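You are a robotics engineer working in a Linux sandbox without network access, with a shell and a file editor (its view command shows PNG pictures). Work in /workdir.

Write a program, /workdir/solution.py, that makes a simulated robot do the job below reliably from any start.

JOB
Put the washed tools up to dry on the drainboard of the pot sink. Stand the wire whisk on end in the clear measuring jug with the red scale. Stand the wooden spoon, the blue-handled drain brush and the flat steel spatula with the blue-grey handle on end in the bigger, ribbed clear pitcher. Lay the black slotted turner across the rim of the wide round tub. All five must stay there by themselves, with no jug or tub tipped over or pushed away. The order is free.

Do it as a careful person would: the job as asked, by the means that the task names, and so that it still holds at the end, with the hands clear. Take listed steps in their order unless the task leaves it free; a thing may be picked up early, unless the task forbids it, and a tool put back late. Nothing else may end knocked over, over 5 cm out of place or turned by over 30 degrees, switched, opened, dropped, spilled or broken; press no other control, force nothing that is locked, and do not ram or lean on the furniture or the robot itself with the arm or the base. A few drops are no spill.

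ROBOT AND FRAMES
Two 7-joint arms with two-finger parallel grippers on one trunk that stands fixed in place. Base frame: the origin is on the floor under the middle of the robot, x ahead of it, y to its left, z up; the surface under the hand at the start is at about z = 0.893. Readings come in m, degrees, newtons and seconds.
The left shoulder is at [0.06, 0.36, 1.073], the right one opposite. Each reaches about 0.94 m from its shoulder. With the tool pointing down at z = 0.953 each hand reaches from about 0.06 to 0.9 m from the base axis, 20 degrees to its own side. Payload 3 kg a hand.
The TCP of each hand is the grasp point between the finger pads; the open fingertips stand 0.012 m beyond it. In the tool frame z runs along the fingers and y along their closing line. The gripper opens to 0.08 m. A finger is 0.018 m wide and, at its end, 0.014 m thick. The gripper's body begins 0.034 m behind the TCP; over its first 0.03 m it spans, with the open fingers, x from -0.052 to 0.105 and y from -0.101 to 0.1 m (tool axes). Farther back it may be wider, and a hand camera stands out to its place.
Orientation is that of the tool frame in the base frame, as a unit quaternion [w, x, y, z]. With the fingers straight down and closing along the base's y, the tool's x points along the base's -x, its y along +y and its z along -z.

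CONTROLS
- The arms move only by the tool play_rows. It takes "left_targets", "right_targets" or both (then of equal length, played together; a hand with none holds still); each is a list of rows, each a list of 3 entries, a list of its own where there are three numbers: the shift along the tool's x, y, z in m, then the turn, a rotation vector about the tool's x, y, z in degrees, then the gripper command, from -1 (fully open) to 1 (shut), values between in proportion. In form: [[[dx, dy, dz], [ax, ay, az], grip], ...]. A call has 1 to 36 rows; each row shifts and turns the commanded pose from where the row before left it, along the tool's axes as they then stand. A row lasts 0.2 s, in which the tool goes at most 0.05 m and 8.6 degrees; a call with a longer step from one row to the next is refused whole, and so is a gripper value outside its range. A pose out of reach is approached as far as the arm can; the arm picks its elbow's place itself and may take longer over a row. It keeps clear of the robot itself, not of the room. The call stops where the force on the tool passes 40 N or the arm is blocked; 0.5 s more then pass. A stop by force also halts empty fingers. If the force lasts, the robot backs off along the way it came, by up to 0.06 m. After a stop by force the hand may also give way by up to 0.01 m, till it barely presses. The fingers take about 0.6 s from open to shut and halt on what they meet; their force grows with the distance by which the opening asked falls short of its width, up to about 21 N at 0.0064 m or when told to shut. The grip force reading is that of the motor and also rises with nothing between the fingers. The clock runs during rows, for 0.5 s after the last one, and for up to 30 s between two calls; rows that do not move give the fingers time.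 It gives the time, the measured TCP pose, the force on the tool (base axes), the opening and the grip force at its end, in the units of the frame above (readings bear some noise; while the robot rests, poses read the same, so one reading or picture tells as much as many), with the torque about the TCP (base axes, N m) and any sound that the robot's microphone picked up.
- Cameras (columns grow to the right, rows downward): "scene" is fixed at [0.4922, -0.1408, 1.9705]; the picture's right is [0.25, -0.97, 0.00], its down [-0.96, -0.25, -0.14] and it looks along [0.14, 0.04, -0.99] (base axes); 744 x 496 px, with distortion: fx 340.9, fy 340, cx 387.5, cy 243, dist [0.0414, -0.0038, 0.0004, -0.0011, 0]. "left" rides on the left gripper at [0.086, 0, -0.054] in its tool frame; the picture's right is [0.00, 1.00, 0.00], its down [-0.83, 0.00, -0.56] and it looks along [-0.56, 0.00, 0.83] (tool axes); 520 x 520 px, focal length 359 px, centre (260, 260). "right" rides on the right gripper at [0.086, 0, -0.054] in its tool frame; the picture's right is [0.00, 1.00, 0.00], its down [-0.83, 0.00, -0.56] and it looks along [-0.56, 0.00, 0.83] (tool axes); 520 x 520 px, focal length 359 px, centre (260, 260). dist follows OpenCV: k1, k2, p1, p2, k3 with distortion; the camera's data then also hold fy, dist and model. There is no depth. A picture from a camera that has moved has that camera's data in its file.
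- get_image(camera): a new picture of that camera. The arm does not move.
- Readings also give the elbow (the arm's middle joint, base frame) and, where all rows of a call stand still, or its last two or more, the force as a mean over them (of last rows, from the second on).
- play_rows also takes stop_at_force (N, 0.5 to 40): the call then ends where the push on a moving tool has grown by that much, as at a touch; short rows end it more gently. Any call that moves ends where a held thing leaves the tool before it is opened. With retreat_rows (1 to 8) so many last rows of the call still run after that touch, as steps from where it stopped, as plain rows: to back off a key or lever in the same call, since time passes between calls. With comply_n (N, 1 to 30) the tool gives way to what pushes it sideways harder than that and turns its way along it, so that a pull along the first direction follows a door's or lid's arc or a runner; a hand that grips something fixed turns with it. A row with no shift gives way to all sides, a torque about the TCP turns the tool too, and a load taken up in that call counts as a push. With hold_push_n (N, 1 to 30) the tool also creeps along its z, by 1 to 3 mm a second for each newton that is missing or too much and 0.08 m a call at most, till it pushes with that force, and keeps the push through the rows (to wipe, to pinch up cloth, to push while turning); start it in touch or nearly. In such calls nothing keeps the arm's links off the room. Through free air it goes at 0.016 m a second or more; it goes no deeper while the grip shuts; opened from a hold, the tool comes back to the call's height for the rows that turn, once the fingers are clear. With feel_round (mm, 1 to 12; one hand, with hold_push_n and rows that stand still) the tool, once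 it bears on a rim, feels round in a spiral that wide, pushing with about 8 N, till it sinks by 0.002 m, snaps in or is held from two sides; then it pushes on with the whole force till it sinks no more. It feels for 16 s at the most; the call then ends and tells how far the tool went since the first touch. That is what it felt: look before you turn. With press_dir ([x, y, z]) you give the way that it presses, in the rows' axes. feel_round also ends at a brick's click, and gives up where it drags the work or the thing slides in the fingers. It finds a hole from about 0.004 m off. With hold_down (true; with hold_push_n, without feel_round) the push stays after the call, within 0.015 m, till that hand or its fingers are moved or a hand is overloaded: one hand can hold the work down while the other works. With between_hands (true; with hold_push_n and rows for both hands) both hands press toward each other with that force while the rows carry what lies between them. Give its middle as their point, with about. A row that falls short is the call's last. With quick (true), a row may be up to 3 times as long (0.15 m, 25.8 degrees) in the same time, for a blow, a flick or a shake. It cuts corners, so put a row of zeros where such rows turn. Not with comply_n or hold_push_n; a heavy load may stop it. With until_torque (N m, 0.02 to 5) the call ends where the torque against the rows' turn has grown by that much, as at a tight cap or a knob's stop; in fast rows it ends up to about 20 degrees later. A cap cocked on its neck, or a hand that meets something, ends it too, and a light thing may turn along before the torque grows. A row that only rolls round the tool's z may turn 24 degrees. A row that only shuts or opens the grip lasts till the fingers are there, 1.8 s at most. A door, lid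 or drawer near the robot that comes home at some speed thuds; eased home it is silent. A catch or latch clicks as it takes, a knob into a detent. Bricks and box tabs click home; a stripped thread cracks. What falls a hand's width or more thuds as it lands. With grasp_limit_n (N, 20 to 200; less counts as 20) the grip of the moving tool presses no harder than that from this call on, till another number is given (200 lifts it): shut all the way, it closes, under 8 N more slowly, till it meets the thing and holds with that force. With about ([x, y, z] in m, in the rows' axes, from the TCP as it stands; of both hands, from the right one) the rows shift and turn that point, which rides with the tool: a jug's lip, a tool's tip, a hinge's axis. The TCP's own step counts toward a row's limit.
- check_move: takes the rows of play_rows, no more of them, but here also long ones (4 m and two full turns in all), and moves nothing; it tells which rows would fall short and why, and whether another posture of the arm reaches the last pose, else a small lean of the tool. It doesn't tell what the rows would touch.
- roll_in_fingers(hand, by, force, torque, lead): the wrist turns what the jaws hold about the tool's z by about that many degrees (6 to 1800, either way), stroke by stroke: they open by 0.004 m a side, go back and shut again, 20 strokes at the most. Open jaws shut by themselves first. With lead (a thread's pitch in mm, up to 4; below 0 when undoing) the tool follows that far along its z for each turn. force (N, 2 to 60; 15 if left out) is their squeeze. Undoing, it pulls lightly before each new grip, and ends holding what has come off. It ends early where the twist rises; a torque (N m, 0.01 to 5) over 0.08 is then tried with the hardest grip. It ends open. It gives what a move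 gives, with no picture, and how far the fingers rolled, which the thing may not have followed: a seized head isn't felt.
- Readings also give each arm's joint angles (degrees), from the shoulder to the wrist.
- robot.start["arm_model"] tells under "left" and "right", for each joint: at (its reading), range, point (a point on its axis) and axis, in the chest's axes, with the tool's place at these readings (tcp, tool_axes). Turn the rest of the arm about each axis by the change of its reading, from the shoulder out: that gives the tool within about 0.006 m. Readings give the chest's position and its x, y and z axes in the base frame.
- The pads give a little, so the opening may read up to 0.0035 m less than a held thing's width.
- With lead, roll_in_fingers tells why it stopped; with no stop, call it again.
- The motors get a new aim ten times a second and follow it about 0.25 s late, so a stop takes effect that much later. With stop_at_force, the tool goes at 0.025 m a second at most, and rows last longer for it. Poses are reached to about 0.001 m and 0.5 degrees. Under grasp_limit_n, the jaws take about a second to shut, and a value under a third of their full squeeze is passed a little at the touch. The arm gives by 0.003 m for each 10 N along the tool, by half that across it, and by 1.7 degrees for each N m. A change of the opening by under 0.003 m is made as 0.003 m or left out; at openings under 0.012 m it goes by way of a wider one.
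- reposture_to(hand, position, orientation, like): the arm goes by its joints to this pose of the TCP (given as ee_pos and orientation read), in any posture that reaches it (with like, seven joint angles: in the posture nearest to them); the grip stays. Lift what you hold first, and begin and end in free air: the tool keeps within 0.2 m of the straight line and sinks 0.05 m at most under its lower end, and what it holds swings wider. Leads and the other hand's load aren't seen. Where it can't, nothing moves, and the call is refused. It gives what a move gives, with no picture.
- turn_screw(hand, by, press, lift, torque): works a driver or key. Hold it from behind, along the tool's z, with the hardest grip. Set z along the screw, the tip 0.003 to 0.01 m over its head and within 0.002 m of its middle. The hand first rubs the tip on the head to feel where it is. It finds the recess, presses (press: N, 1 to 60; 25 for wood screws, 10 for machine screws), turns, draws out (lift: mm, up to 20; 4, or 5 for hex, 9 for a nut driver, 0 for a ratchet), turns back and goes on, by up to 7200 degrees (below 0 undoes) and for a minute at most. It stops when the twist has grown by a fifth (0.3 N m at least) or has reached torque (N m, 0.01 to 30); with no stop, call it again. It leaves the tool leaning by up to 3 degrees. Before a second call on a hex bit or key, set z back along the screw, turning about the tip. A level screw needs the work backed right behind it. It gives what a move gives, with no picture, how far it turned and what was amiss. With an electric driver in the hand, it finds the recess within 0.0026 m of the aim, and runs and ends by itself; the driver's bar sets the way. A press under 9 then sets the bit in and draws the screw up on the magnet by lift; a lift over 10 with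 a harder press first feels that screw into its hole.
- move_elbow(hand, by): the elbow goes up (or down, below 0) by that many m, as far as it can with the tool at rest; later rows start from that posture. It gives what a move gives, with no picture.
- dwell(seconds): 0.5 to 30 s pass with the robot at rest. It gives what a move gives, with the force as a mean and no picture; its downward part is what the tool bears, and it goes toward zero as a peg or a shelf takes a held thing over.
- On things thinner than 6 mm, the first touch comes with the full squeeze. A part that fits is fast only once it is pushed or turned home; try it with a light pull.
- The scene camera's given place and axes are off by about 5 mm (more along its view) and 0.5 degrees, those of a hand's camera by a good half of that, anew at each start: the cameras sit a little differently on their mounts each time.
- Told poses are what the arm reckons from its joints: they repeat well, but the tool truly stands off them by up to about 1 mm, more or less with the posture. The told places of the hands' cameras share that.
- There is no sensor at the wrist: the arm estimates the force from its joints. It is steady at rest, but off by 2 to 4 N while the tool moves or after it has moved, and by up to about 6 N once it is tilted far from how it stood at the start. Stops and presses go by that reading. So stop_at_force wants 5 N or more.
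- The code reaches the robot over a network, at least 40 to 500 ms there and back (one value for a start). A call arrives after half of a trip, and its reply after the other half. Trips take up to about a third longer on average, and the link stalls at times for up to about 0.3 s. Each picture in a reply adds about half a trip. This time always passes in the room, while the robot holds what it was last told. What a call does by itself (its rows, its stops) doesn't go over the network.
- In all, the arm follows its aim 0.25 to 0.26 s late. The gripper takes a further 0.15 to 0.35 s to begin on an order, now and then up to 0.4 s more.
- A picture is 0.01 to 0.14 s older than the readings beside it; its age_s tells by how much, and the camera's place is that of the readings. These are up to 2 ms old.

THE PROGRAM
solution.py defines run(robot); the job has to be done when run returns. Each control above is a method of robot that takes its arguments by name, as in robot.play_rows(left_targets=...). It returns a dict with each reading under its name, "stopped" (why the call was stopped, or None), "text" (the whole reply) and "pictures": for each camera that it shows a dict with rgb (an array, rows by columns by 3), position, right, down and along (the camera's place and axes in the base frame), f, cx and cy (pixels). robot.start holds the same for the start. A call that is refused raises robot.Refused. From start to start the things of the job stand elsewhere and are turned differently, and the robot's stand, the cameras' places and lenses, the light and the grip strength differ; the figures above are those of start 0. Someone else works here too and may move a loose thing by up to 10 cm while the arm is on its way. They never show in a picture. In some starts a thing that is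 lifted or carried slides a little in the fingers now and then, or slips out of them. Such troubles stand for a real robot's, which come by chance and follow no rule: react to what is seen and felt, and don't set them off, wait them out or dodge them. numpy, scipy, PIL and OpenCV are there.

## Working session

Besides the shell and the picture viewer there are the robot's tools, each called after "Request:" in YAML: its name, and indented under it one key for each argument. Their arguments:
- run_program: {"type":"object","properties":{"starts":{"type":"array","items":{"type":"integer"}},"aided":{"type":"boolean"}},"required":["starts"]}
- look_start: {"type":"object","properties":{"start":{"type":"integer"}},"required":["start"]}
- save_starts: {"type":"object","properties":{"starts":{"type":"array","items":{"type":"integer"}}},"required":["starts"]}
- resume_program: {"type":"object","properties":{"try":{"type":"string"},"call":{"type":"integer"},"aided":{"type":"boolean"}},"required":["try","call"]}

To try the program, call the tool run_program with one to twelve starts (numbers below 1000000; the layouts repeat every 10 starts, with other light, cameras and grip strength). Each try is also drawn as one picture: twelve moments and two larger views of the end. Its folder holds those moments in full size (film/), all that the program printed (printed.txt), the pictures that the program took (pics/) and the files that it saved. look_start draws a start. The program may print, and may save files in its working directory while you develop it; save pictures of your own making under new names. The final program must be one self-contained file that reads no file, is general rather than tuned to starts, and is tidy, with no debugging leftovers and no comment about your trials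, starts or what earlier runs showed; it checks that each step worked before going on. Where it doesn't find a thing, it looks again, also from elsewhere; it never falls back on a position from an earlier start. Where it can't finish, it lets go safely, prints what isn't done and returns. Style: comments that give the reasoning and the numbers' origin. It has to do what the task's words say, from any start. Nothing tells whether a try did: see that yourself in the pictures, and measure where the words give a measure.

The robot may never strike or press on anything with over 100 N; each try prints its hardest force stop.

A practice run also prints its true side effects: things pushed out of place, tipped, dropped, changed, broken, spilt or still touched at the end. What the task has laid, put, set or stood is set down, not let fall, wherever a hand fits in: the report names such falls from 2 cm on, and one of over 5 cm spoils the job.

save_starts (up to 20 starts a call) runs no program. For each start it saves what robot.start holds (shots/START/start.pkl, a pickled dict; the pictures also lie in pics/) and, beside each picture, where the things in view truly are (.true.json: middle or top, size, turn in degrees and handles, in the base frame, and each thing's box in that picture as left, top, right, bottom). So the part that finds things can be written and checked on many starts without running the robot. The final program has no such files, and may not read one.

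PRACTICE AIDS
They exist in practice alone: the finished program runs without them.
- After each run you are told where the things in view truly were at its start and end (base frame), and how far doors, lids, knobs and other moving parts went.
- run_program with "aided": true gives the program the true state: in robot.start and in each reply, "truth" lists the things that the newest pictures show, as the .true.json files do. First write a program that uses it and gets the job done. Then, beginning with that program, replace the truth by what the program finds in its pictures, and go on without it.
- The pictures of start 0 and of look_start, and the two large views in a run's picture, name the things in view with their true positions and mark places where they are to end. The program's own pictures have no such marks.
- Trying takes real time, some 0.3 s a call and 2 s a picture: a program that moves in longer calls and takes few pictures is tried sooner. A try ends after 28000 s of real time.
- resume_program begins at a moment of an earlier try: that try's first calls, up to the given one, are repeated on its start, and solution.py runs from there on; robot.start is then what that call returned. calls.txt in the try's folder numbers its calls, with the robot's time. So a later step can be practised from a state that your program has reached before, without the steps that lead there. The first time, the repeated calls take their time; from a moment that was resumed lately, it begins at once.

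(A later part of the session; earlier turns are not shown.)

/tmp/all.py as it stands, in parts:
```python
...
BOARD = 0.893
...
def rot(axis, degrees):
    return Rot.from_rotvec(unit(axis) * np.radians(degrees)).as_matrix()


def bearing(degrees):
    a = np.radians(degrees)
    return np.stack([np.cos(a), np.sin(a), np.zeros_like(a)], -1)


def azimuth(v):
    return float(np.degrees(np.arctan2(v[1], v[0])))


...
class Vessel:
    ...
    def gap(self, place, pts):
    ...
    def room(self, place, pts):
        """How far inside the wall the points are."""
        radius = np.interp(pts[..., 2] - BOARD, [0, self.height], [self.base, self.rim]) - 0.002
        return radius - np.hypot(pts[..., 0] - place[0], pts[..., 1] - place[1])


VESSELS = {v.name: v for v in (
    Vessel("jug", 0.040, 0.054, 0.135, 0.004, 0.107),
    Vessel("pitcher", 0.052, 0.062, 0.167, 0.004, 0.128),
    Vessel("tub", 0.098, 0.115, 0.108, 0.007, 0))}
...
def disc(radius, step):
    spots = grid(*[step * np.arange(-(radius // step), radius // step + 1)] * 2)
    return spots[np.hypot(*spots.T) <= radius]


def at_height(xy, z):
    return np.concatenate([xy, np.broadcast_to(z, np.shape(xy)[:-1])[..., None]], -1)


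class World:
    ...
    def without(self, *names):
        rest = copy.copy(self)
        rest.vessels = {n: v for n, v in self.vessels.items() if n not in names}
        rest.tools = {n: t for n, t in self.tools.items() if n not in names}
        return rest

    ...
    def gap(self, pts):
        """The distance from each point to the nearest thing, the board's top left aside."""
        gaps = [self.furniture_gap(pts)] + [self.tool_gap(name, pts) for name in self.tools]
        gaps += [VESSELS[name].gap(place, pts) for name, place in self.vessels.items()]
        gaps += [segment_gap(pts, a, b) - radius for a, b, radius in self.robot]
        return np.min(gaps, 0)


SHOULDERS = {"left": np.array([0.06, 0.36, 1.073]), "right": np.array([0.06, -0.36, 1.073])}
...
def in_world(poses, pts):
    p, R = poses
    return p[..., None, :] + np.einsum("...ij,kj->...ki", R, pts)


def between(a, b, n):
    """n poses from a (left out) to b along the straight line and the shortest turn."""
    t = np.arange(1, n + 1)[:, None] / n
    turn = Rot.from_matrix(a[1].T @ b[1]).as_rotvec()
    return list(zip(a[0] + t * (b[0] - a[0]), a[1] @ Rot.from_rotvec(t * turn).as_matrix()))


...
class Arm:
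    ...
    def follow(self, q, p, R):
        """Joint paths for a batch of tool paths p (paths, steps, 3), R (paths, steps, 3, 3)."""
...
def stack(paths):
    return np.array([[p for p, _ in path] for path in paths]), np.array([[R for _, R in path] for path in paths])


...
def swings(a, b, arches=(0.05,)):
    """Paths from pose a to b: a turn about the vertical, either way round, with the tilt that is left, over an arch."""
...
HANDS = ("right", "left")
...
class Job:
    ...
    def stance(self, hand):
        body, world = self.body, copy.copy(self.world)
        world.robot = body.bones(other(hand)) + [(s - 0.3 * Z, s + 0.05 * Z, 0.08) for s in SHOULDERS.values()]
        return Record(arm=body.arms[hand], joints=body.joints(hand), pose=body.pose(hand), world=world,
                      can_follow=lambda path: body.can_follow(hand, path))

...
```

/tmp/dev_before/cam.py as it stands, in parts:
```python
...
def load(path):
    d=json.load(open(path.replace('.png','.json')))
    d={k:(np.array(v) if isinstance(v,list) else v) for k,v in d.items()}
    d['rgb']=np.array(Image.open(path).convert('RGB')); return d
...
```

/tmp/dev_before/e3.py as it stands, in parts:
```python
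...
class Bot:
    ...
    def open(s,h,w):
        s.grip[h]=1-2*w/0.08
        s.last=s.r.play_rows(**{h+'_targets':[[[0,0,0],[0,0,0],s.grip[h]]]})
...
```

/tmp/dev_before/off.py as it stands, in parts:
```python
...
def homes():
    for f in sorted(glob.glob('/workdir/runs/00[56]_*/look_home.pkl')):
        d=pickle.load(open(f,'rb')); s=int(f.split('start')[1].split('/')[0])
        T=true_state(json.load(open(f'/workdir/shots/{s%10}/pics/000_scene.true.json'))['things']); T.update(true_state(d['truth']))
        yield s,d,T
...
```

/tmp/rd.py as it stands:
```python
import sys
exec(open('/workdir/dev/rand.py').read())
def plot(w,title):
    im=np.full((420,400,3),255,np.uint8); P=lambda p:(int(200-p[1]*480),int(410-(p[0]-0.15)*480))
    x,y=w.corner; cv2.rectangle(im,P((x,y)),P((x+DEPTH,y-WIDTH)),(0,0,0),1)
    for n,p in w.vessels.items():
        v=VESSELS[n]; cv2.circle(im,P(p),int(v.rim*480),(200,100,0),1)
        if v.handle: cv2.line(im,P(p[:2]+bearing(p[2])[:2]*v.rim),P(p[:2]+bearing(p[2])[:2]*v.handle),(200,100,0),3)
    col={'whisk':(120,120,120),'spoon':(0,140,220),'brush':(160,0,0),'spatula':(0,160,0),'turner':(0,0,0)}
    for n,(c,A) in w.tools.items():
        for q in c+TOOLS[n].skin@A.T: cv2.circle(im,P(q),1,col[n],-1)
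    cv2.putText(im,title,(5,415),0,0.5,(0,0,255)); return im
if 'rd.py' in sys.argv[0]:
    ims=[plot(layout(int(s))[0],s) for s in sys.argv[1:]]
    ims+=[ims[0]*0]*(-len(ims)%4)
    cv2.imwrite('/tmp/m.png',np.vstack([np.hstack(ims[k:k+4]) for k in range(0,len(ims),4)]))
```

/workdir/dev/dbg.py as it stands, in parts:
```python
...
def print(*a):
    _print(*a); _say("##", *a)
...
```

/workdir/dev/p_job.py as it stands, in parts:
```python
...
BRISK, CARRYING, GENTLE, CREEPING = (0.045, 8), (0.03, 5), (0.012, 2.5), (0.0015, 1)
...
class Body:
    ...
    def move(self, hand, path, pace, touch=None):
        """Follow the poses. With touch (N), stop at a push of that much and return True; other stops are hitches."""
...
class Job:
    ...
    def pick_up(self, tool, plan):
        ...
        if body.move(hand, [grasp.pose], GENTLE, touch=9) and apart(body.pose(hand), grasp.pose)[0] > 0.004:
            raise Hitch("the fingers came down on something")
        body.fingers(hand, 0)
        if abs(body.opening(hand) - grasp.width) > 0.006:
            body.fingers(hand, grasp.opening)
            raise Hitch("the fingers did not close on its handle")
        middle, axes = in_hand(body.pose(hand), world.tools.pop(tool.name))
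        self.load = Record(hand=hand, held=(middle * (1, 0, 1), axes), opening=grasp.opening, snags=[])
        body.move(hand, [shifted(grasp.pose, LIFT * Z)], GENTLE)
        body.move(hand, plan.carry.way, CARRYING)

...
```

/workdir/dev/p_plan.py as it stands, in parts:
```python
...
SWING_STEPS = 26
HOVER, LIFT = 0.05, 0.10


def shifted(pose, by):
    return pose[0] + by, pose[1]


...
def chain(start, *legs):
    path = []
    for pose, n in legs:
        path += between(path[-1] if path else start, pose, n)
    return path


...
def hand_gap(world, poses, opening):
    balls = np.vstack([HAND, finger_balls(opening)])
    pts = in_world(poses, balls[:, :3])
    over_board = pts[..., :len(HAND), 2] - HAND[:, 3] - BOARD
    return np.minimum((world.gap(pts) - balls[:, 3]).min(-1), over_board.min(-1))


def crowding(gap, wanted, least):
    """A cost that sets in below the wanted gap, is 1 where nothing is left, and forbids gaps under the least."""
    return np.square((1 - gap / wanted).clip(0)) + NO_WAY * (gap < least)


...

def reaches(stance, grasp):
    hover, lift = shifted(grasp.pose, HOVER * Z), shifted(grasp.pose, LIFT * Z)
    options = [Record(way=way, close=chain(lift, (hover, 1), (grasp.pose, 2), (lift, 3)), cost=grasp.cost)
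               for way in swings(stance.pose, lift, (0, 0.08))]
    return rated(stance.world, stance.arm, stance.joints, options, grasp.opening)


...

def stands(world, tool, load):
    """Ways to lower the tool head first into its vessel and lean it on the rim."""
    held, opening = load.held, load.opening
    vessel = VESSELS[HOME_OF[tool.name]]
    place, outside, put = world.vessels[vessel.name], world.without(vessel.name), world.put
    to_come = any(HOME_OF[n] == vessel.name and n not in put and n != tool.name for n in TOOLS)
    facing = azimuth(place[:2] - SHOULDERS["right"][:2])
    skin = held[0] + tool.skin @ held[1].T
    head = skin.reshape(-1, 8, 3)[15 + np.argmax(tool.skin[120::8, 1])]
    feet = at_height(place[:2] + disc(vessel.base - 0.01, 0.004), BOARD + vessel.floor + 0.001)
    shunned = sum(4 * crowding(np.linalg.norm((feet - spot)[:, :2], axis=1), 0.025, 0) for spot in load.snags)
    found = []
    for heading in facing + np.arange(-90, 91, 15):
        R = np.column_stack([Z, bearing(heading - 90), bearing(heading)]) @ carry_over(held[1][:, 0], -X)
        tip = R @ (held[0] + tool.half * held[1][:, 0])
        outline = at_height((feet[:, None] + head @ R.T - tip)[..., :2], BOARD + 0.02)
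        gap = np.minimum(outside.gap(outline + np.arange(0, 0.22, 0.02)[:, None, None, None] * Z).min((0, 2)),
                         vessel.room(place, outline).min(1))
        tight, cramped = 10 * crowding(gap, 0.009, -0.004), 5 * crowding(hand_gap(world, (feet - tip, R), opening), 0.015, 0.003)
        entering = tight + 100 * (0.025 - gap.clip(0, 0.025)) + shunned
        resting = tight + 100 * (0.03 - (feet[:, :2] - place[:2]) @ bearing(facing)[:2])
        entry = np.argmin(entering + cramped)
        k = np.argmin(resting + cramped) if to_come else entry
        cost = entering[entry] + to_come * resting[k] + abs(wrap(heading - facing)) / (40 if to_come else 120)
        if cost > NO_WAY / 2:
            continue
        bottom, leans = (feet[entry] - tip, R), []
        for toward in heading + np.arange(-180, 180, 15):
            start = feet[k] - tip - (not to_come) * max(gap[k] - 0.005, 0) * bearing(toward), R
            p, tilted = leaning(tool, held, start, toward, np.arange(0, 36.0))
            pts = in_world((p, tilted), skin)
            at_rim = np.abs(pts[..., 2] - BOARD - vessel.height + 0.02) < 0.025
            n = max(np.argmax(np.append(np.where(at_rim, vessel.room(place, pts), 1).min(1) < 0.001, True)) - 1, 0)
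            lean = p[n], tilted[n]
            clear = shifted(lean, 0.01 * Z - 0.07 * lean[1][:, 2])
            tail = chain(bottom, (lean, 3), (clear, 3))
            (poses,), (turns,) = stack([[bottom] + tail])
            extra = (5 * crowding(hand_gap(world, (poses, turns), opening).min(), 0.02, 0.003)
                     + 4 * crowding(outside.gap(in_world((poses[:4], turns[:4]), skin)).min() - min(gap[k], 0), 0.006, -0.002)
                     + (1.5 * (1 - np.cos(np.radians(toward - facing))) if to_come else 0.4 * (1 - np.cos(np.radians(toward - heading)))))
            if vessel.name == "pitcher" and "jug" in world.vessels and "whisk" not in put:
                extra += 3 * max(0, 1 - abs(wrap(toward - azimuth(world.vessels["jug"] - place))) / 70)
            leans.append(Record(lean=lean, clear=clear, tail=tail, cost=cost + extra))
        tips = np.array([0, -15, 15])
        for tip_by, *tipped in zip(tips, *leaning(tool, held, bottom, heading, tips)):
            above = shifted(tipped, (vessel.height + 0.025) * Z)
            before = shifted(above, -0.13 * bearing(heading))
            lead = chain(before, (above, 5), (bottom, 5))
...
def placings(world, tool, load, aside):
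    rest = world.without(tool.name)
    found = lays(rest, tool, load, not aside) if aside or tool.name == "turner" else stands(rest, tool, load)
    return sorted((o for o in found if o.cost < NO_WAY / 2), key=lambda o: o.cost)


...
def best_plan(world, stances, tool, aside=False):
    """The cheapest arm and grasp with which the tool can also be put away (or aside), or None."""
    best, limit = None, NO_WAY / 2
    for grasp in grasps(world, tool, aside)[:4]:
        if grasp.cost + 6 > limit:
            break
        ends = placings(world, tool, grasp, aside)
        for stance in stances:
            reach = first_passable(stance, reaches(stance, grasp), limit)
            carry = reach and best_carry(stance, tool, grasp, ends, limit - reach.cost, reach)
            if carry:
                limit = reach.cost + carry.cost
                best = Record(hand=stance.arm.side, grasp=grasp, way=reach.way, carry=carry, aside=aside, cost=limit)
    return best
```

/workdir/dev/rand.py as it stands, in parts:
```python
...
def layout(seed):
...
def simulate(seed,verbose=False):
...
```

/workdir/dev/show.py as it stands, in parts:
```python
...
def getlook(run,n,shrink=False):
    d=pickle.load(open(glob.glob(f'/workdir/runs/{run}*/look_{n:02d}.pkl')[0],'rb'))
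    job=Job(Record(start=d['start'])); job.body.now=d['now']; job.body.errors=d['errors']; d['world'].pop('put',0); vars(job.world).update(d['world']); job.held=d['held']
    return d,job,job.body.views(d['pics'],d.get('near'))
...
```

View /workdir/start0/pics/000_scene.png

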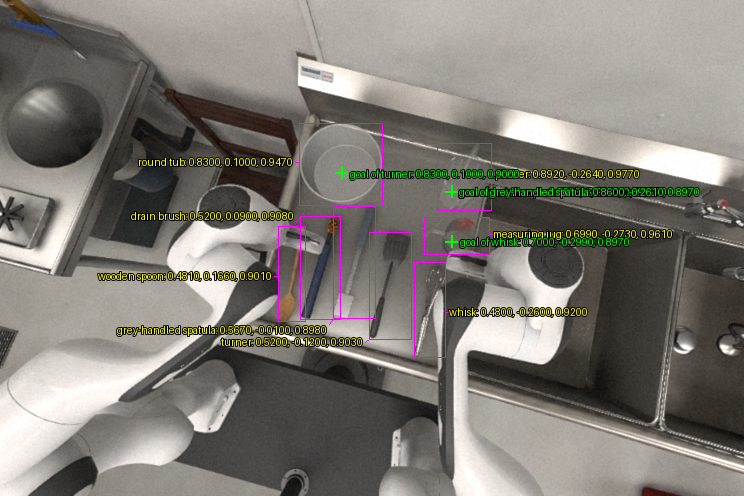

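```bash
cd /workdir; export OMP_NUM_THREADS=1 OPENBLAS_NUM_THREADS=1; cat > /tmp/t1.py <<'E'
exec(open('/workdir/dev/rand.py').read())
for s,d,T in homes():
    if s<30 and s>=20: print(s%10,{n:T[n].round(2).tolist() for n in VESSELS})
for seed in (18,72,4,53):
    w,o,r=layout(seed); print(seed,o,w.vessels)
E
python3 /tmp/t1.py; python3 - <<'E'
import json,glob
for s in range(10):
    T={o['name']:o for o in json.load(open(f'/workdir/shots/{s}/pics/000_scene.true.json'))['things']}
    print(s,{k[:7]:[round(x,2) for x in (v.get('top') or v['centre'])[:2]]+[round(v['yaw'])] for k,v in T.items()})
E
python3 dev/rand.py 18 72 4 53
```

```text
0 {'jug': [0.7, -0.3, 93.0], 'pitcher': [0.86, -0.26, -6.0], 'tub': [0.83, 0.1, 0.0]}
1 {'jug': [0.65, -0.15, 0.0], 'pitcher': [0.77, -0.01, -90.0], 'tub': [0.73, 0.2, 0.0]}
2 {'jug': [0.75, -0.25, 0.0], 'pitcher': [0.87, -0.11, -90.0], 'tub': [0.83, 0.1, 0.0]}
3 {'jug': [0.7, -0.25, 0.0], 'pitcher': [0.82, -0.11, -90.0], 'tub': [0.78, 0.1, 0.0]}
4 {'jug': [0.75, -0.15, 0.0], 'pitcher': [0.87, -0.01, -90.0], 'tub': [0.88, 0.2, 0.0]}
5 {'jug': [0.65, -0.2, 0.0], 'pitcher': [0.77, -0.06, -90.0], 'tub': [0.73, 0.15, 0.0]}
6 {'jug': [0.7, -0.2, 0.0], 'pitcher': [0.82, -0.06, -90.0], 'tub': [0.78, 0.15, 0.0]}
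7 {'jug': [0.7, -0.2, 0.0], 'pitcher': [0.82, -0.06, -90.0], 'tub': [0.78, 0.15, 0.0]}
8 {'jug': [0.65, -0.2, 0.0], 'pitcher': [0.77, -0.06, -90.0], 'tub': [0.73, 0.15, 0.0]}
9 {'jug': [0.62, -0.18, -88.0], 'pitcher': [0.77, -0.06, -90.0], 'tub': [0.73, 0.15, 0.0]}
18 [0.1 0.  0. ] {'jug': array([ 0.723, -0.141, 11.644]), 'pitcher': array([  0.919,  -0.059, -61.27 ]), 'tub': array([0.83, 0.15, 0.  ])}
72 [0.1  0.05 0.  ] {'jug': array([  0.747,  -0.151, -38.546]), 'pitcher': array([   0.919,   -0.028, -107.006]), 'tub': array([0.83, 0.2 , 0.  ])}
4 [0.1  0.05 0.  ] {'jug': array([ 0.75, -0.15,  0.  ]), 'pitcher': array([   0.902,   -0.047, -104.43 ]), 'tub': array([0.83, 0.2 , 0.  ])}
53 [ 0.1  -0.05  0.  ] {'jug': array([  0.709,  -0.271, -51.873]), 'pitcher': array([   0.918,   -0.085, -241.15 ]), 'tub': array([0.83, 0.1 , 0.  ])}
0 {'whisk': [0.48, -0.26, 0], 'measure': [0.7, -0.3, 93], 'wooden ': [0.48, 0.17, -174], 'pitcher': [0.89, -0.26, -6], 'drain b': [0.52, 0.09, -90], 'grey-ha': [0.57, -0.01, 0], 'turner': [0.52, -0.12, 0], 'round t': [0.83, 0.1, -90], 'measuri': [0.7, -0.27, 93]}
1 {'whisk': [0.39, -0.14, 173], 'measure': [0.65, -0.15, 0], 'wooden ': [0.38, 0.28, 5], 'pitcher': [0.77, -0.04, -90], 'drain b': [0.42, 0.19, -90], 'grey-ha': [0.47, 0.09, 0], 'turner': [0.42, -0.02, 0], 'round t': [0.73, 0.2, -90], 'measuri': [0.68, -0.15, 0]}
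2 {'whisk': [0.52, -0.24, 3], 'measure': [0.75, -0.25, 0], 'wooden ': [0.52, 0.18, 0], 'pitcher': [0.87, -0.14, -90], 'drain b': [0.52, 0.09, -90], 'grey-ha': [0.57, -0.01, 0], 'turner': [0.52, -0.12, 0], 'round t': [0.83, 0.1, -90], 'measuri': [0.78, -0.25, 0]}
3 {'whisk': [0.44, -0.29, 18], 'measure': [0.7, -0.25, 0], 'wooden ': [0.44, 0.16, -2], 'pitcher': [0.82, -0.14, -90], 'drain b': [0.47, 0.09, -90], 'grey-ha': [0.52, -0.01, 0], 'turner': [0.52, -0.11, 175], 'round t': [0.78, 0.1, -90], 'measuri': [0.73, -0.25, 0]}
4 {'whisk': [0.48, -0.16, 0], 'measure': [0.75, -0.15, 0], 'wooden ': [0.52, 0.28, 0], 'pitcher': [0.87, -0.04, -90], 'drain b': [0.52, 0.21, -88], 'grey-ha': [0.57, 0.09, 0], 'turner': [0.54, -0.03, -178], 'round t': [0.88, 0.2, 1], 'measuri': [0.78, -0.15, 0]}
5 {'whisk': [0.38, -0.16, 180], 'measure': [0.65, -0.2, 0], 'wooden ': [0.42, 0.23, 0], 'pitcher': [0.77, -0.09, -90], 'drain b': [0.42, 0.14, -90], 'grey-ha': [0.47, 0.04, 0], 'turner': [0.47, -0.05, 179], 'round t': [0.73, 0.15, -90], 'measuri': [0.68, -0.2, 0]}
6 {'whisk': [0.44, -0.19, -180], 'measure': [0.7, -0.2, 0], 'wooden ': [0.48, 0.23, -179], 'pitcher': [0.82, -0.09, -90], 'drain b': [0.47, 0.14, -90], 'grey-ha': [0.52, 0.04, 0], 'turner': [0.47, -0.07, 0], 'round t': [0.78, 0.15, -90], 'measuri': [0.73, -0.2, 0]}
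7 {'whisk': [0.43, -0.21, 0], 'measure': [0.7, -0.2, 0], 'wooden ': [0.47, 0.23, 0], 'pitcher': [0.82, -0.09, -90], 'drain b': [0.47, 0.14, -90], 'grey-ha': [0.52, 0.04, 0], 'turner': [0.44, -0.06, -173], 'round t': [0.78, 0.15, -90], 'measuri': [0.73, -0.2, 0]}
8 {'whisk': [0.37, -0.24, -4], 'measure': [0.65, -0.2, 0], 'wooden ': [0.42, 0.23, 0], 'pitcher': [0.77, -0.09, -90], 'drain b': [0.42, 0.14, -90], 'grey-ha': [0.47, 0.04, 0], 'turner': [0.44, -0.07, -8], 'round t': [0.73, 0.15, -90], 'measuri': [0.68, -0.2, 0]}
9 {'whisk': [0.38, -0.21, 0], 'measure': [0.62, -0.18, -88], 'wooden ': [0.42, 0.23, 0], 'pitcher': [0.77, -0.09, -90], 'drain b': [0.42, 0.14, -90], 'grey-ha': [0.47, 0.04, 0], 'turner': [0.42, -0.07, 0], 'round t': [0.73, 0.15, -90], 'measuri': [0.62, -0.21, -88]}
18 [0.1 0. ] turn-l 3 | whis-r 5 | brus-r-ASIDE 1 | brus-r-ASIDE 1 | brus-r-ASIDE 1 | brus-r-ASIDE 1 | brus-r-ASIDE 1 | brus-r-ASIDE 1 | brus-r-ASIDE 1 | LOOP 168s
72 [0.1  0.05] turn-l 1 | whis-r 3 | brus-r-ASIDE 1 | brus-r-ASIDE 1 | brus-r-ASIDE 1 | brus-r-ASIDE 1 | brus-r-ASIDE 1 | brus-r-ASIDE 1 | brus-r-ASIDE 1 | LOOP 217s
4 [0.1  0.05] turn-l 1 | whis-r 3 | spat-l 37 | brus-l 12 | spoo-l 37 61s
53 [ 0.1  -0.05] turn-l 2 | whis-r 3 | spoo-r 11 | brus-r 10 | spat-r 3 59s
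```

```bash
cd /workdir; export OMP_NUM_THREADS=1 OPENBLAS_NUM_THREADS=1; cat > /tmp/t1.py <<'E'
exec(open('/workdir/dev/rand.py').read())
d,job,V=getlook('012_start58',5)
for hand in HANDS:
  s=job.stance(hand); sh=SHOULDERS[hand]
  for z in (1.13,1.33):
    for pitch in (0,15,30):
      row=[]
      for dh in (-45,-30,-15,0,15,30,45):
        facing=azimuth(np.array([0.9,-0.05])-sh[:2]); h=facing+dh
        R=rot(bearing(h+90),-pitch)@np.column_stack([Z,bearing(h-90),bearing(h)])
        best=0
        for dist in np.arange(0.78,0.96,0.005):
            p=at_height(sh[:2],z)+dist*bearing(facing)
            a=(p-0.15*bearing(facing),R)
            paths=[w+between(a,(p,R),6) for w in swings(s.pose,a)]
            P,RR=stack(paths); q,room,_=s.arm.follow(s.joints,P,RR)
            if room.max()>3: best=dist
        row.append(round(best,3))
      print(hand,z,pitch,row)
E
python3 /tmp/t1.py; grep -h "check:" runs/01*/log.txt | cut -c1-150 | sort | uniq -c | sort -rn | head -20
```

```text
right 1.13 0 [np.float64(0.915), np.float64(0.935), np.float64(0.93), 0, np.float64(0.84), np.float64(0.82), np.float64(0.8)]
right 1.13 15 [np.float64(0.915), np.float64(0.935), np.float64(0.94), 0, np.float64(0.8), np.float64(0.78), 0]
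right 1.13 30 [np.float64(0.905), np.float64(0.93), 0, 0, 0, 0, 0]
right 1.33 0 [np.float64(0.875), np.float64(0.895), np.float64(0.9), 0, np.float64(0.9), 0, 0]
right 1.33 15 [np.float64(0.885), np.float64(0.9), np.float64(0.895), 0, 0, 0, 0]
right 1.33 30 [np.float64(0.885), np.float64(0.9), 0, 0, 0, 0, 0]
left 1.13 0 [np.float64(0.815), np.float64(0.84), np.float64(0.865), 0, np.float64(0.93), np.float64(0.935), np.float64(0.915)]
left 1.13 15 [0, np.float64(0.8), np.float64(0.82), 0, 0, np.float64(0.935), np.float64(0.915)]
left 1.13 30 [0, 0, np.float64(0.78), 0, 0, np.float64(0.93), np.float64(0.905)]
left 1.33 0 [0, 0, np.float64(0.9), 0, np.float64(0.9), np.float64(0.895), np.float64(0.875)]
left 1.33 15 [0, 0, 0, 0, np.float64(0.9), np.float64(0.9), np.float64(0.885)]
left 1.33 30 [0, 0, 0, 0, 0, np.float64(0.9), np.float64(0.885)]
```

```bash
cd /workdir; export OMP_NUM_THREADS=1 OPENBLAS_NUM_THREADS=1; cp -r dev /tmp/dev_bak1; python3 - <<'E'
import re
p='/workdir/dev/p_plan.py'; s=open(p).read()
def rep(a,b):
    global s
    assert s.count(a)==1,(a,s.count(a)); s=s.replace(a,b)
rep('''def reaches(stance, grasp):
    hover, lift = shifted(grasp.pose, HOVER * Z), shifted(grasp.pose, LIFT * Z)
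    options = [Record(way=way, close=chain(lift, (hover, 1), (grasp.pose, 2), (lift, 3)), cost=grasp.cost)
               for way in swings(stance.pose, lift, (0, 0.08))]
''','''def lift_off(world, tool, grasp):
    """Two poses: the tool drawn out from under any rim or handle that overhangs it, then lifted."""
    rest, (p, R) = world.without(tool.name), grasp.pose
    shifts = at_height(disc(0.05, 0.01), 0.01)
    rising = shifts + np.arange(0, LIFT + 0.03, 0.02)[:, None, None] * Z
    own = rest.gap(in_world(world.tools[tool.name], tool.skin[::3]) + rising[:, :, None]).min((0, 2))
    hand = hand_gap(rest, (p + rising, R), grasp.width).min(0)
    best = shifts[np.argmin(crowding(own, 0.008, -1) + crowding(hand, 0.008, -1) + 10 * np.hypot(*shifts.T[:2]))]
    return [(p + best, R), (p + at_height(best[:2], LIFT), R)]


def reaches(stance, grasp, lift):
    above = shifted(grasp.pose, LIFT * Z)
    options = [Record(way=way, close=chain(above, (grasp.pose, 3), (lift[0], 1), (lift[1], 3)), cost=grasp.cost)
               for way in swings(stance.pose, above, (0, 0.08))]
''')
rep('''        ends = placings(world, tool, grasp, aside)
''','''        lift, ends = lift_off(world, tool, grasp), placings(world, tool, grasp, aside)
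''')
rep('reaches(stance, grasp), limit)','reaches(stance, grasp, lift), limit)')
rep('way=reach.way, carry=carry','way=reach.way, lift=lift, carry=carry')
rep('''def stands(world''','''def stretch(p):
    """A cost for places of the TCP near the end of the nearer arm's reach."""
    return 6 * crowding(REACH - np.min([np.linalg.norm(p - s, axis=-1) for s in SHOULDERS.values()], 0), 0.03, 0)


def stands(world''')
rep('''        tight, cramped = 10 * crowding(gap, 0.009, -0.004), 5 * crowding(hand_gap(world, (feet - tip, R), opening), 0.015, 0.003)
''','''        tight = 10 * crowding(gap, 0.009, -0.004) + stretch(feet - tip)
        cramped = 5 * crowding(hand_gap(world, (feet - tip, R), opening), 0.015, 0.003)
''')
rep('''        resting = tight + 100 * (0.03 - (feet[:, :2] - place[:2]) @ bearing(facing)[:2])
''','''        resting = tight + 60 * (0.03 - offsets @ bearing(facing)[:2]) + 40 * (0.03 - np.hypot(*offsets.T))
''')
rep('''    feet = at_height(place[:2] + disc(vessel.base - 0.01, 0.004), BOARD + vessel.floor + 0.001)
''','''    offsets = disc(vessel.base - 0.01, 0.004)
    feet = at_height(place[:2] + offsets, BOARD + vessel.floor + 0.001)
''')
rep('''0.006, -0.002)
                     + (1.5 * (1 - np.cos(np.radians(toward - facing))) if''','''0.006, -0.002) + stretch(lean[0])
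                     + (1.5 * (1 - np.cos(np.radians(toward - azimuth(offsets[k])))) if''')
rep('''HOVER, LIFT = 0.05, 0.10
''','''HOVER, LIFT = 0.05, 0.10
REACH = 0.935
''')
open(p,'w').write(s)
p='/workdir/dev/p_job.py'; s=open(p).read()
rep('body.move(hand, [shifted(grasp.pose, LIFT * Z)], GENTLE)','body.move(hand, plan.lift, GENTLE)')
open(p,'w').write(s)
E
(python3 dev/rand.py 18 72 4 0 > /tmp/a.txt & python3 dev/rand.py 53 32 14 15 28 > /tmp/b.txt; wait); cat /tmp/a.txt /tmp/b.txt
```

```text
18 [0.1 0. ] turn-l 3 | brus-r 5 | spoo-r 5 | spat-r 3 | whis-r 3 7s
72 [0.1  0.05] turn-l 1 | brus-r 6 | spoo-l 8 | spat-l 11 | whis-r 3 14s
4 [0.1  0.05] turn-l 1 | brus-r 4 | spoo-l 6 | spat-r 3 | whis-r 3 7s
0 [0.1 0. ] turn-l 2 | brus-r 14 | whis-r 5 | spoo-l-ASIDE 3 | spoo-l 31 | spat-r-ASIDE 2 | spat-r-ASIDE 2 | spat-r-ASIDE 2 | spat-r-ASIDE 2 | LOOP 37s
53 [ 0.1  -0.05] turn-l 2 | brus-r 6 | spoo-r 5 | spat-r 6 | whis-r 3 8s
32 [ 0.1  -0.05] turn-l 4 | brus-r 2 | spoo-r 6 | spat-l 2 | whis-r 3 8s
14 [0.   0.05] turn-l 2 | brus-r 6 | spoo-r 6 | spat-l 20 | whis-r 5 12s
15 [0.1  0.05] turn-l 8 | brus-l 3 | spoo-l 5 | whis-r 3 | spat-l-ASIDE 2 | spat-l 7 10s
28 [0.05 0.05] turn-l 1 | brus-l 3 | spoo-r 5 | spat-l 4 | whis-l 2 7s
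```

```bash
cd /workdir; export OMP_NUM_THREADS=1 OPENBLAS_NUM_THREADS=1; cat > /tmp/t1.py <<'E'
exec(open('/tmp/rd.py').read())
ims=[]
for seed in (0,14,15,72):
    ims.append(plot(layout(seed)[0],str(seed)))
for seed in (0,14,15,72):
    j=simulate(seed); ims.append(plot(j.world,str(seed)))
cv2.imwrite('/tmp/m.png',np.vstack([np.hstack(ims[k:k+4]) for k in range(0,len(ims),4)]))
E
python3 /tmp/t1.py
```

```text
0 [0.1 0. ] turn-l 2 | brus-r 14 | whis-r 5 | spoo-l-ASIDE 3 | spoo-l 31 | spat-r-ASIDE 2 | spat-r-ASIDE 2 | spat-r-ASIDE 2 | spat-r-ASIDE 2 | LOOP 39s
14 [0.   0.05] turn-l 2 | brus-r 6 | spoo-r 6 | spat-l 20 | whis-r 5 12s
15 [0.1  0.05] turn-l 8 | brus-l 3 | spoo-l 5 | whis-r 3 | spat-l-ASIDE 2 | spat-l 7 10s
72 [0.1  0.05] turn-l 1 | brus-r 6 | spoo-l 8 | spat-l 11 | whis-r 3 14s
```

View /tmp/m.png

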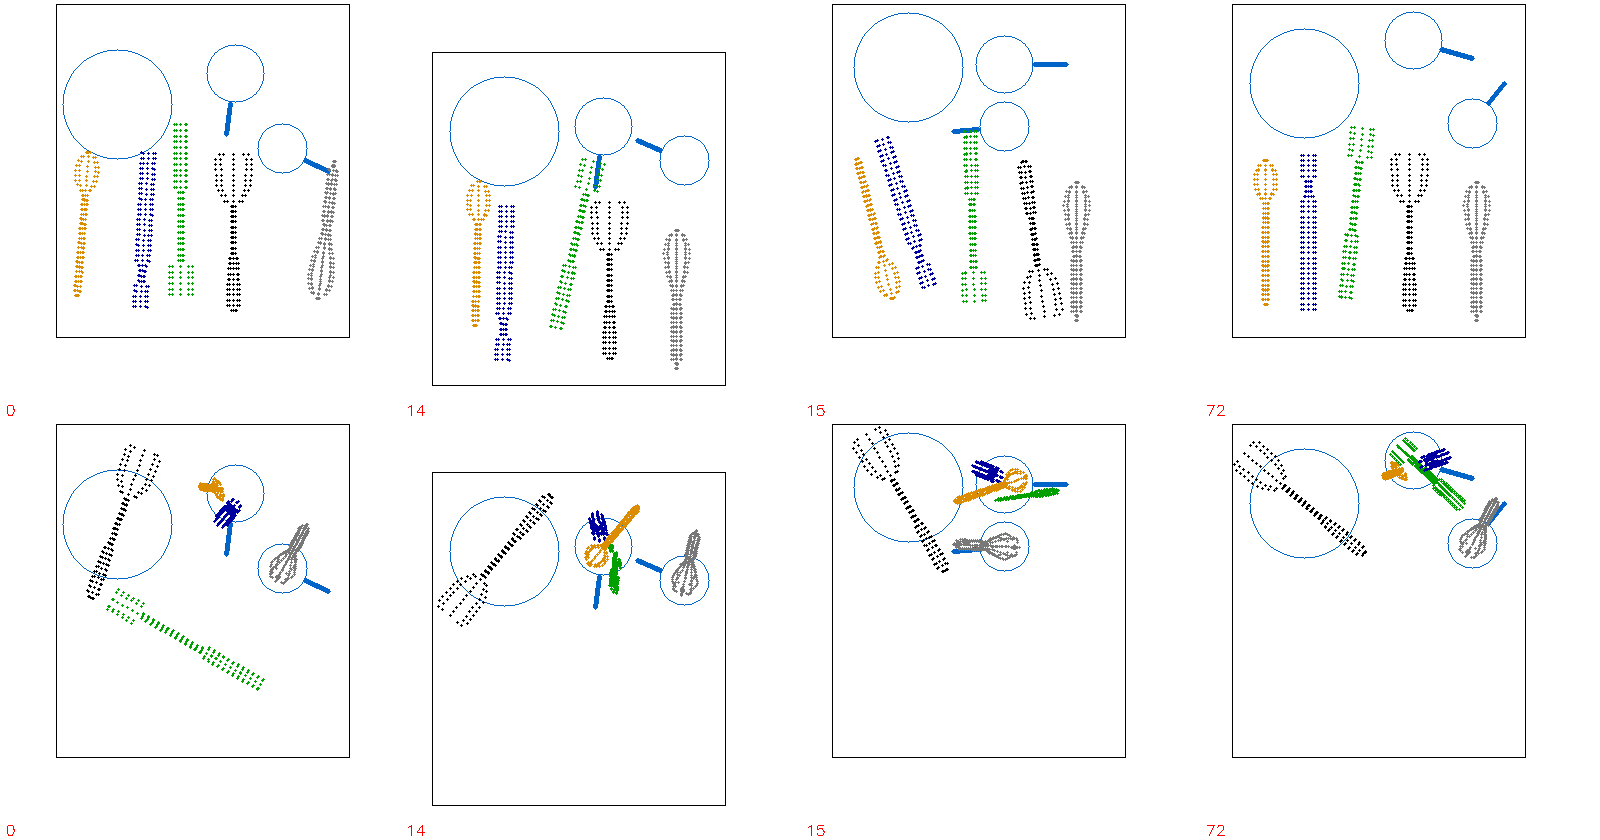

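```bash
cd /workdir; grep -h "plan .* total" runs/01[01]*/log.txt | awk '{print $2,$4,$6,$8}' | sort -k3 -n | awk '{printf "%s:%s/%s ", substr($1,1,4),$3,$4} END{print ""}'; grep -h "carry cost" runs/01[01]*/log.txt | awk '{print $3}' | sort -n | tr '\n' ' '; cat runs/011_start53/log.txt | cut -c1-260 | head -70
```

```text
turn:0.3/0.0 turn:0.5/0.0 turn:0.5/0.0 turn:0.5/0.0 turn:0.5/0.0 turn:0.9/0.0 turn:0.9/0.0 turn:0.9/0.0 turn:0.9/0.0 turn:1.0/0.0 turn:1.1/0.0 turn:1.2/0.0 turn:1.2/0.0 turn:1.2/0.0 turn:1.3/0.0 turn:1.4/0.0 spat:1.5/0.0 spat:1.7/0.0 spat:1.7/0.0 spat:1.7/0.0 turn:1.7/0.4 spat:1.8/0.0 whis:1.8/0.0 whis:1.8/0.0 whis:1.8/0.0 whis:1.8/0.0 whis:1.8/0.0 spat:1.9/0.0 spat:1.9/0.0 whis:1.9/0.0 whis:1.9/0.0 whis:2.0/0.0 whis:2.0/0.0 spat:2.1/0.0 spat:2.1/0.0 spat:2.2/0.0 spat:2.2/0.0 brus:2.4/0.0 brus:2.4/0.0 brus:2.4/0.0 brus:2.4/0.0 brus:2.5/0.0 brus:2.6/0.0 brus:2.6/0.0 brus:2.6/0.0 spoo:2.6/0.7 brus:2.7/0.0 spat:2.7/0.0 whis:2.7/0.0 brus:2.9/0.0 brus:2.9/0.0 whis:2.9/0.1 whis:3.0/0.0 brus:3.2/0.0 turn:3.3/0.0 whis:3.4/0.1 whis:3.4/0.1 whis:3.5/0.0 whis:3.5/0.1 whis:3.5/0.1 spat:4.1/0.0 whis:4.5/0.2 spat:4.6/0.0 whis:4.7/0.0 whis:4.7/0.2 whis:5.0/0.1 spat:5.3/0.0 spat:5.3/0.0 spat:5.5/0.0 spoo:6.0/0.7 spoo:6.0/0.7 spoo:6.1/0.7 spoo:6.4/0.7 whis:6.6/0.0 spoo:6.7/0.7 spoo:7.0/0.7 spoo:7.2/0.7 spoo:7.3/0.7 spoo:7.5/0.7 spoo:7.9/1.1 spoo:8.2/1.7 spoo:9.5/2.2 
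0.0 0.0 0.0 0.0 0.0 0.1 0.1 0.3 0.3 0.4 0.4 0.5 0.5 0.5 0.6 0.6 0.8 0.8 1.1 1.2 1.2 1.3 1.3 1.3 1.4 1.4 1.4 1.4 1.5 1.5 1.6 1.6 1.6 1.6 1.7 1.7 1.7 1.9 1.9 2.0 2.1 2.4 2.7 2.7 2.8 2.8 2.8 3.0 3.0 3.0 3.3 3.4 3.4 3.7 3.8 3.9 4.2 4.3 4.3 4.4 4.4 4.4 4.5 4.8 5.0 5.0 5.1 5.1 5.5 5.5 6.7 7.1 12.3 -- look 1 t=7.1 cpu=1
  tub 0.00/0.40 True True at [0.777 0.104 3.246] err [-3.  4.]
  jug 0.00/0.74 True True at [  0.7    -0.253 357.79 ] err [-0. -3.]
  pitcher 0.00/0.57 True True at [  0.821  -0.113 269.838] err [ 1. -3.]
  brush 0.00/0.71 True True put=False c [0.467 0.09  0.908] lean 90 to -180 err [-3. -0.  0.]
  spoon 0.00/0.73 True True put=False c [0.438 0.157 0.9  ] lean 91 to 178 err [-0.  0. -1.]
  spatula 0.00/0.59 True True put=False c [ 0.517 -0.011  0.898] lean 89 to 1 err [-0. -1.  0.]
  turner 0.00/0.76 True True put=False c [ 0.522 -0.113  0.903] lean 90 to -4 err [ 1. -1.  0.]
  whisk 0.00/0.55 True True put=False c [ 0.433 -0.297  0.913] lean 94 to -163 err [-5. -4. -7.]
  tub 0.00/0.40 True True at [ 0.777  0.106 -0.723] err [-3.  6.]
  jug 0.00/0.75 True True at [  0.699  -0.253 357.382] err [-1. -3.]
  pitcher 0.00/0.57 True True at [  0.821  -0.112 269.791] err [ 1. -2.]
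  brush 0.00/0.70 True True put=False c [0.467 0.091 0.908] lean 90 to -180 err [-3.  1.  0.]
  spoon 0.00/0.73 True True put=False c [0.438 0.158 0.9  ] lean 91 to 178 err [ 0.  1. -1.]
  spatula 0.00/0.60 True True put=False c [ 0.517 -0.01   0.898] lean 89 to 1 err [-0. -0.  0.]
  turner 0.00/0.76 True True put=False c [ 0.522 -0.113  0.903] lean 90 to -4 err [ 1. -1.  0.]
  whisk 0.00/0.56 True True put=False c [ 0.433 -0.297  0.913] lean 94 to -163 err [-5. -4. -7.]
  plan turner left aside=False total 1.1 grasp 0.0 open 0.049 held [-62.   0.   3.] cost 0.8 head -118 tip 0 entry [ 56. 153.] foot [ 56. 153.] lean 90 to -110 z 1.0142 checks 3/0
## Taking the turner with the left hand.
-- look 2 t=37.7 cpu=20
  same: turner 0.50/0.51, tub 0.28/0.33, jug 0.82/0.84, pitcher 0.59/0.59, brush 0.64/0.65, spoon 0.65/0.66, spatula 0.34/0.44, whisk 0.56/0.58
-- look 3 t=65.7 cpu=26
  held 0.87/1.00 x [-1.4 -1.6 -1.1 -1.2  0.7] CHANGED c [0.776 0.103 1.074] lean 92 to -110 err [-2. -2.  4.]
  carry cost 0.3 head -105 tip 0 entry [ 56. 153.] foot [ 56. 153.] lean 90 to -110 z 1.0131
  same: tub 0.35/0.37, jug 0.82/0.85, pitcher 0.61/0.62, brush 0.46/0.47, spoon 0.53/0.54, spatula 0.38/0.39, whisk 0.54/0.60
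-- look 4 t=74.7 cpu=31
  held 0.95/0.97 x [ 0.1 -0.2 -0.1 -1.3  0.7] same c [0.777 0.107 1.071] lean 90 to -110 err [-2. -1.  4.]
  stop: stopped in row 11 (left hand): the force on the tool changed by as muc ([0.7574, 0.0494, 1.0129], [-0.6, 0.1, 0.3])
  same: tub 0.33/0.38, jug 0.83/0.86, pitcher 0.60/0.61, brush 0.48/0.48, spoon 0.50/0.52, spatula 0.37/0.38, whisk 0.55/0.60
-- look 5 t=102.0 cpu=36
  plan brush right aside=False total 2.9 grasp 0.0 open 0.059 held [-80.  -0.  -0.] cost 2.3 head 48 tip 0 entry [-8. -8.] foot [26. -1.] lean 7 to 33 z 1.1380 checks 9/0
## Taking the brush with the right hand.
  same: tub 0.40/0.43, jug 0.74/0.74, pitcher 0.53/0.54, brush 0.70/0.70, spoon 0.74/0.74, spatula 0.60/0.60, turner 0.61/0.63, whisk 0.55/0.56
-- look 6 t=119.2 cpu=42
  same: brush 0.62/0.65, tub 0.41/0.44, jug 0.69/0.69, pitcher 0.53/0.53, spoon 0.79/0.79, spatula 0.74/0.75, whisk 0.46/0.46, turner 0.64/0.66
-- look 7 t=145.8 cpu=47
  held 0.93/1.05 x [ 0.3  0.9  0.2 -2.8 -0.3] CHANGED c [ 0.727 -0.216  1.249] lean 0 to -173 err [0. 1. 2.]
  carry cost 1.2 head 33 tip 0 entry [-8. -8.] foot [26.  7.] lean 6 to 18 z 1.1393
  same: tub 0.44/0.46, jug 0.60/0.62, pitcher 0.59/0.59, spoon 0.59/0.60, spatula 0.61/0.61, whisk 0.55/0.55, turner 0.63/0.66
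-- look 8 t=156.6 cpu=51
  held 0.94/1.02 x [-0.1 -0.3  0.2 -3.  -0.1] same c [ 0.813 -0.12   1.25 ] lean 0 to -104 err [0. 1. 1.]
  stop: stopped in row 10 (right hand): the force on the tool changed by as mu ([0.8127, -0.12, 1.1399], [0.9, 0.5, 5.0])
  same: tub 0.44/0.45, jug 0.41/0.42, pitcher 0.56/0.56, spoon 0.61/0.62, spatula 0.61/0.61, whisk 0.41/0.42, turner 0.62/0.64
-- look 9 t=199.0 cpu=56
  brush 0.41/0.60 True True put=True c [ 0.861 -0.095  1.06 ] lean 8 to 25 err [-1.  1.  2.]
  plan spoon left aside=False total 7.2 grasp 0.7 open 0.042 held [-92.   0.  11.] cost 5.6 head 3 tip 0 entry [-20.  -4.] foot [-10.  11.] lean 15 to 63 z 1.1400 checks 13/0
## Taking the spoon with the left hand.
  same: tub 0.40/0.43, jug 0.74/0.75, pitcher 0.59/0.60, spoon 0.72/0.72, spatula 0.60/0.60, turner 0.63/0.63, whisk 0.56/0.56
-- look 10 t=213.7 cpu=62
  same: spoon 0.69/0.69, tub 0.39/0.42, jug 0.85/0.87, pitcher 0.60/0.61, spatula 0.56/0.57, whisk 0.59/0.60, turner 0.65/0.66, brush 0.68/0.67
-- look 11 t=239.3 cpu=66
  held 0.62/0.74 x [ 0.4 -3.2  0.5 -1.6  0.1] CHANGED c [ 0.673 -0.123  1.241] lean 0 to -113 err [ 3. -0.  2.]
  carry cost 5.0 head 3 tip 0 entry [-20.  -4.] foot [-10.  11.] lean 15 to 63 z 1.1375
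  same: tub 0.40/0.45, jug 0.84/0.85, pitcher 0.68/0.69, spatula 0.59/0.59, whisk 0.18/0.35, turner 0.50/0.50, brush 0.66/0.66
-- look 12 t=251.1 cpu=73
  held 0.48/0.58 x [-0.8  1.5  2.8 -1.5  0.2] CHANGED c [ 0.802 -0.117  1.238] lean 1 to 21 err [ 3. -1.  2.]
  stop: stopped in row 11 (left hand): the force on the tool changed by as muc ([0.7866, -0.1168, 1.1391], [0.2, 2.2, -1.8])
  same: tub 0.39/0.45, jug 0.68/0.74, pitcher 0.62/0.62, spatula 0.70/0.71, whisk 0.26/0.42, turner 0.63/0.67, brush 0.54/0.54
-- look 13 t=287.7 cpu=78
  brush 0.52/0.52 True True put=True c [ 0.86  -0.095  1.057] lean 6 to 25 err [-2.  1. -1.]
  spoon 0.09/0.50 True True put=True c [ 0.859 -0.071  1.043] lean 13 to 68 err [21. 14. 18.]
  plan spatula left aside=False total 1.9 grasp 0.0 open 0.055 held [-66.   0.   7.] cost 1.6 head 3 tip 0 entry [-16.   0.] foot [-21. -24.] lean 26 to 78 z 1.1410 checks 19/0
## Taking the spatula with the left hand.
  same: tub 0.42/0.44, jug 0.74/0.75, pitcher 0.59/0.60, spatula 0.60/0.60, turner 0.63/0.63, whisk 0.54/0.54
-- look 14 t=309.2 cpu=89
  same: spatula 0.47/0.47, tub 0.30/0.35, jug 0.84/0.86, pitcher 0.63/0.64, whisk 0.58/0.58, turner 0.66/0.67, brush 0.63/0.66, spoon 0.56/0.65
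-- look 15 t=330.1 cpu=94
  held 0.55/0.94 x [-0.3  0.4  1.4 -1.2  0.5] CHANGED c [ 0.677 -0.119  1.267] lean 0 to 60 err [ 2. -1. -1.]
  carry cost 1.2 head 3 tip 0 entry [-16.   0.] foot [-21. -24.] lean 26 to 78 z 1.1419
  same: tub 0.41/0.44, jug 0.82/0.84, pitcher 0.72/0.73, whisk 0.20/0.41, turner 0.51/0.52, brush 0.63/0.65, spoon 0.53/0.62
```

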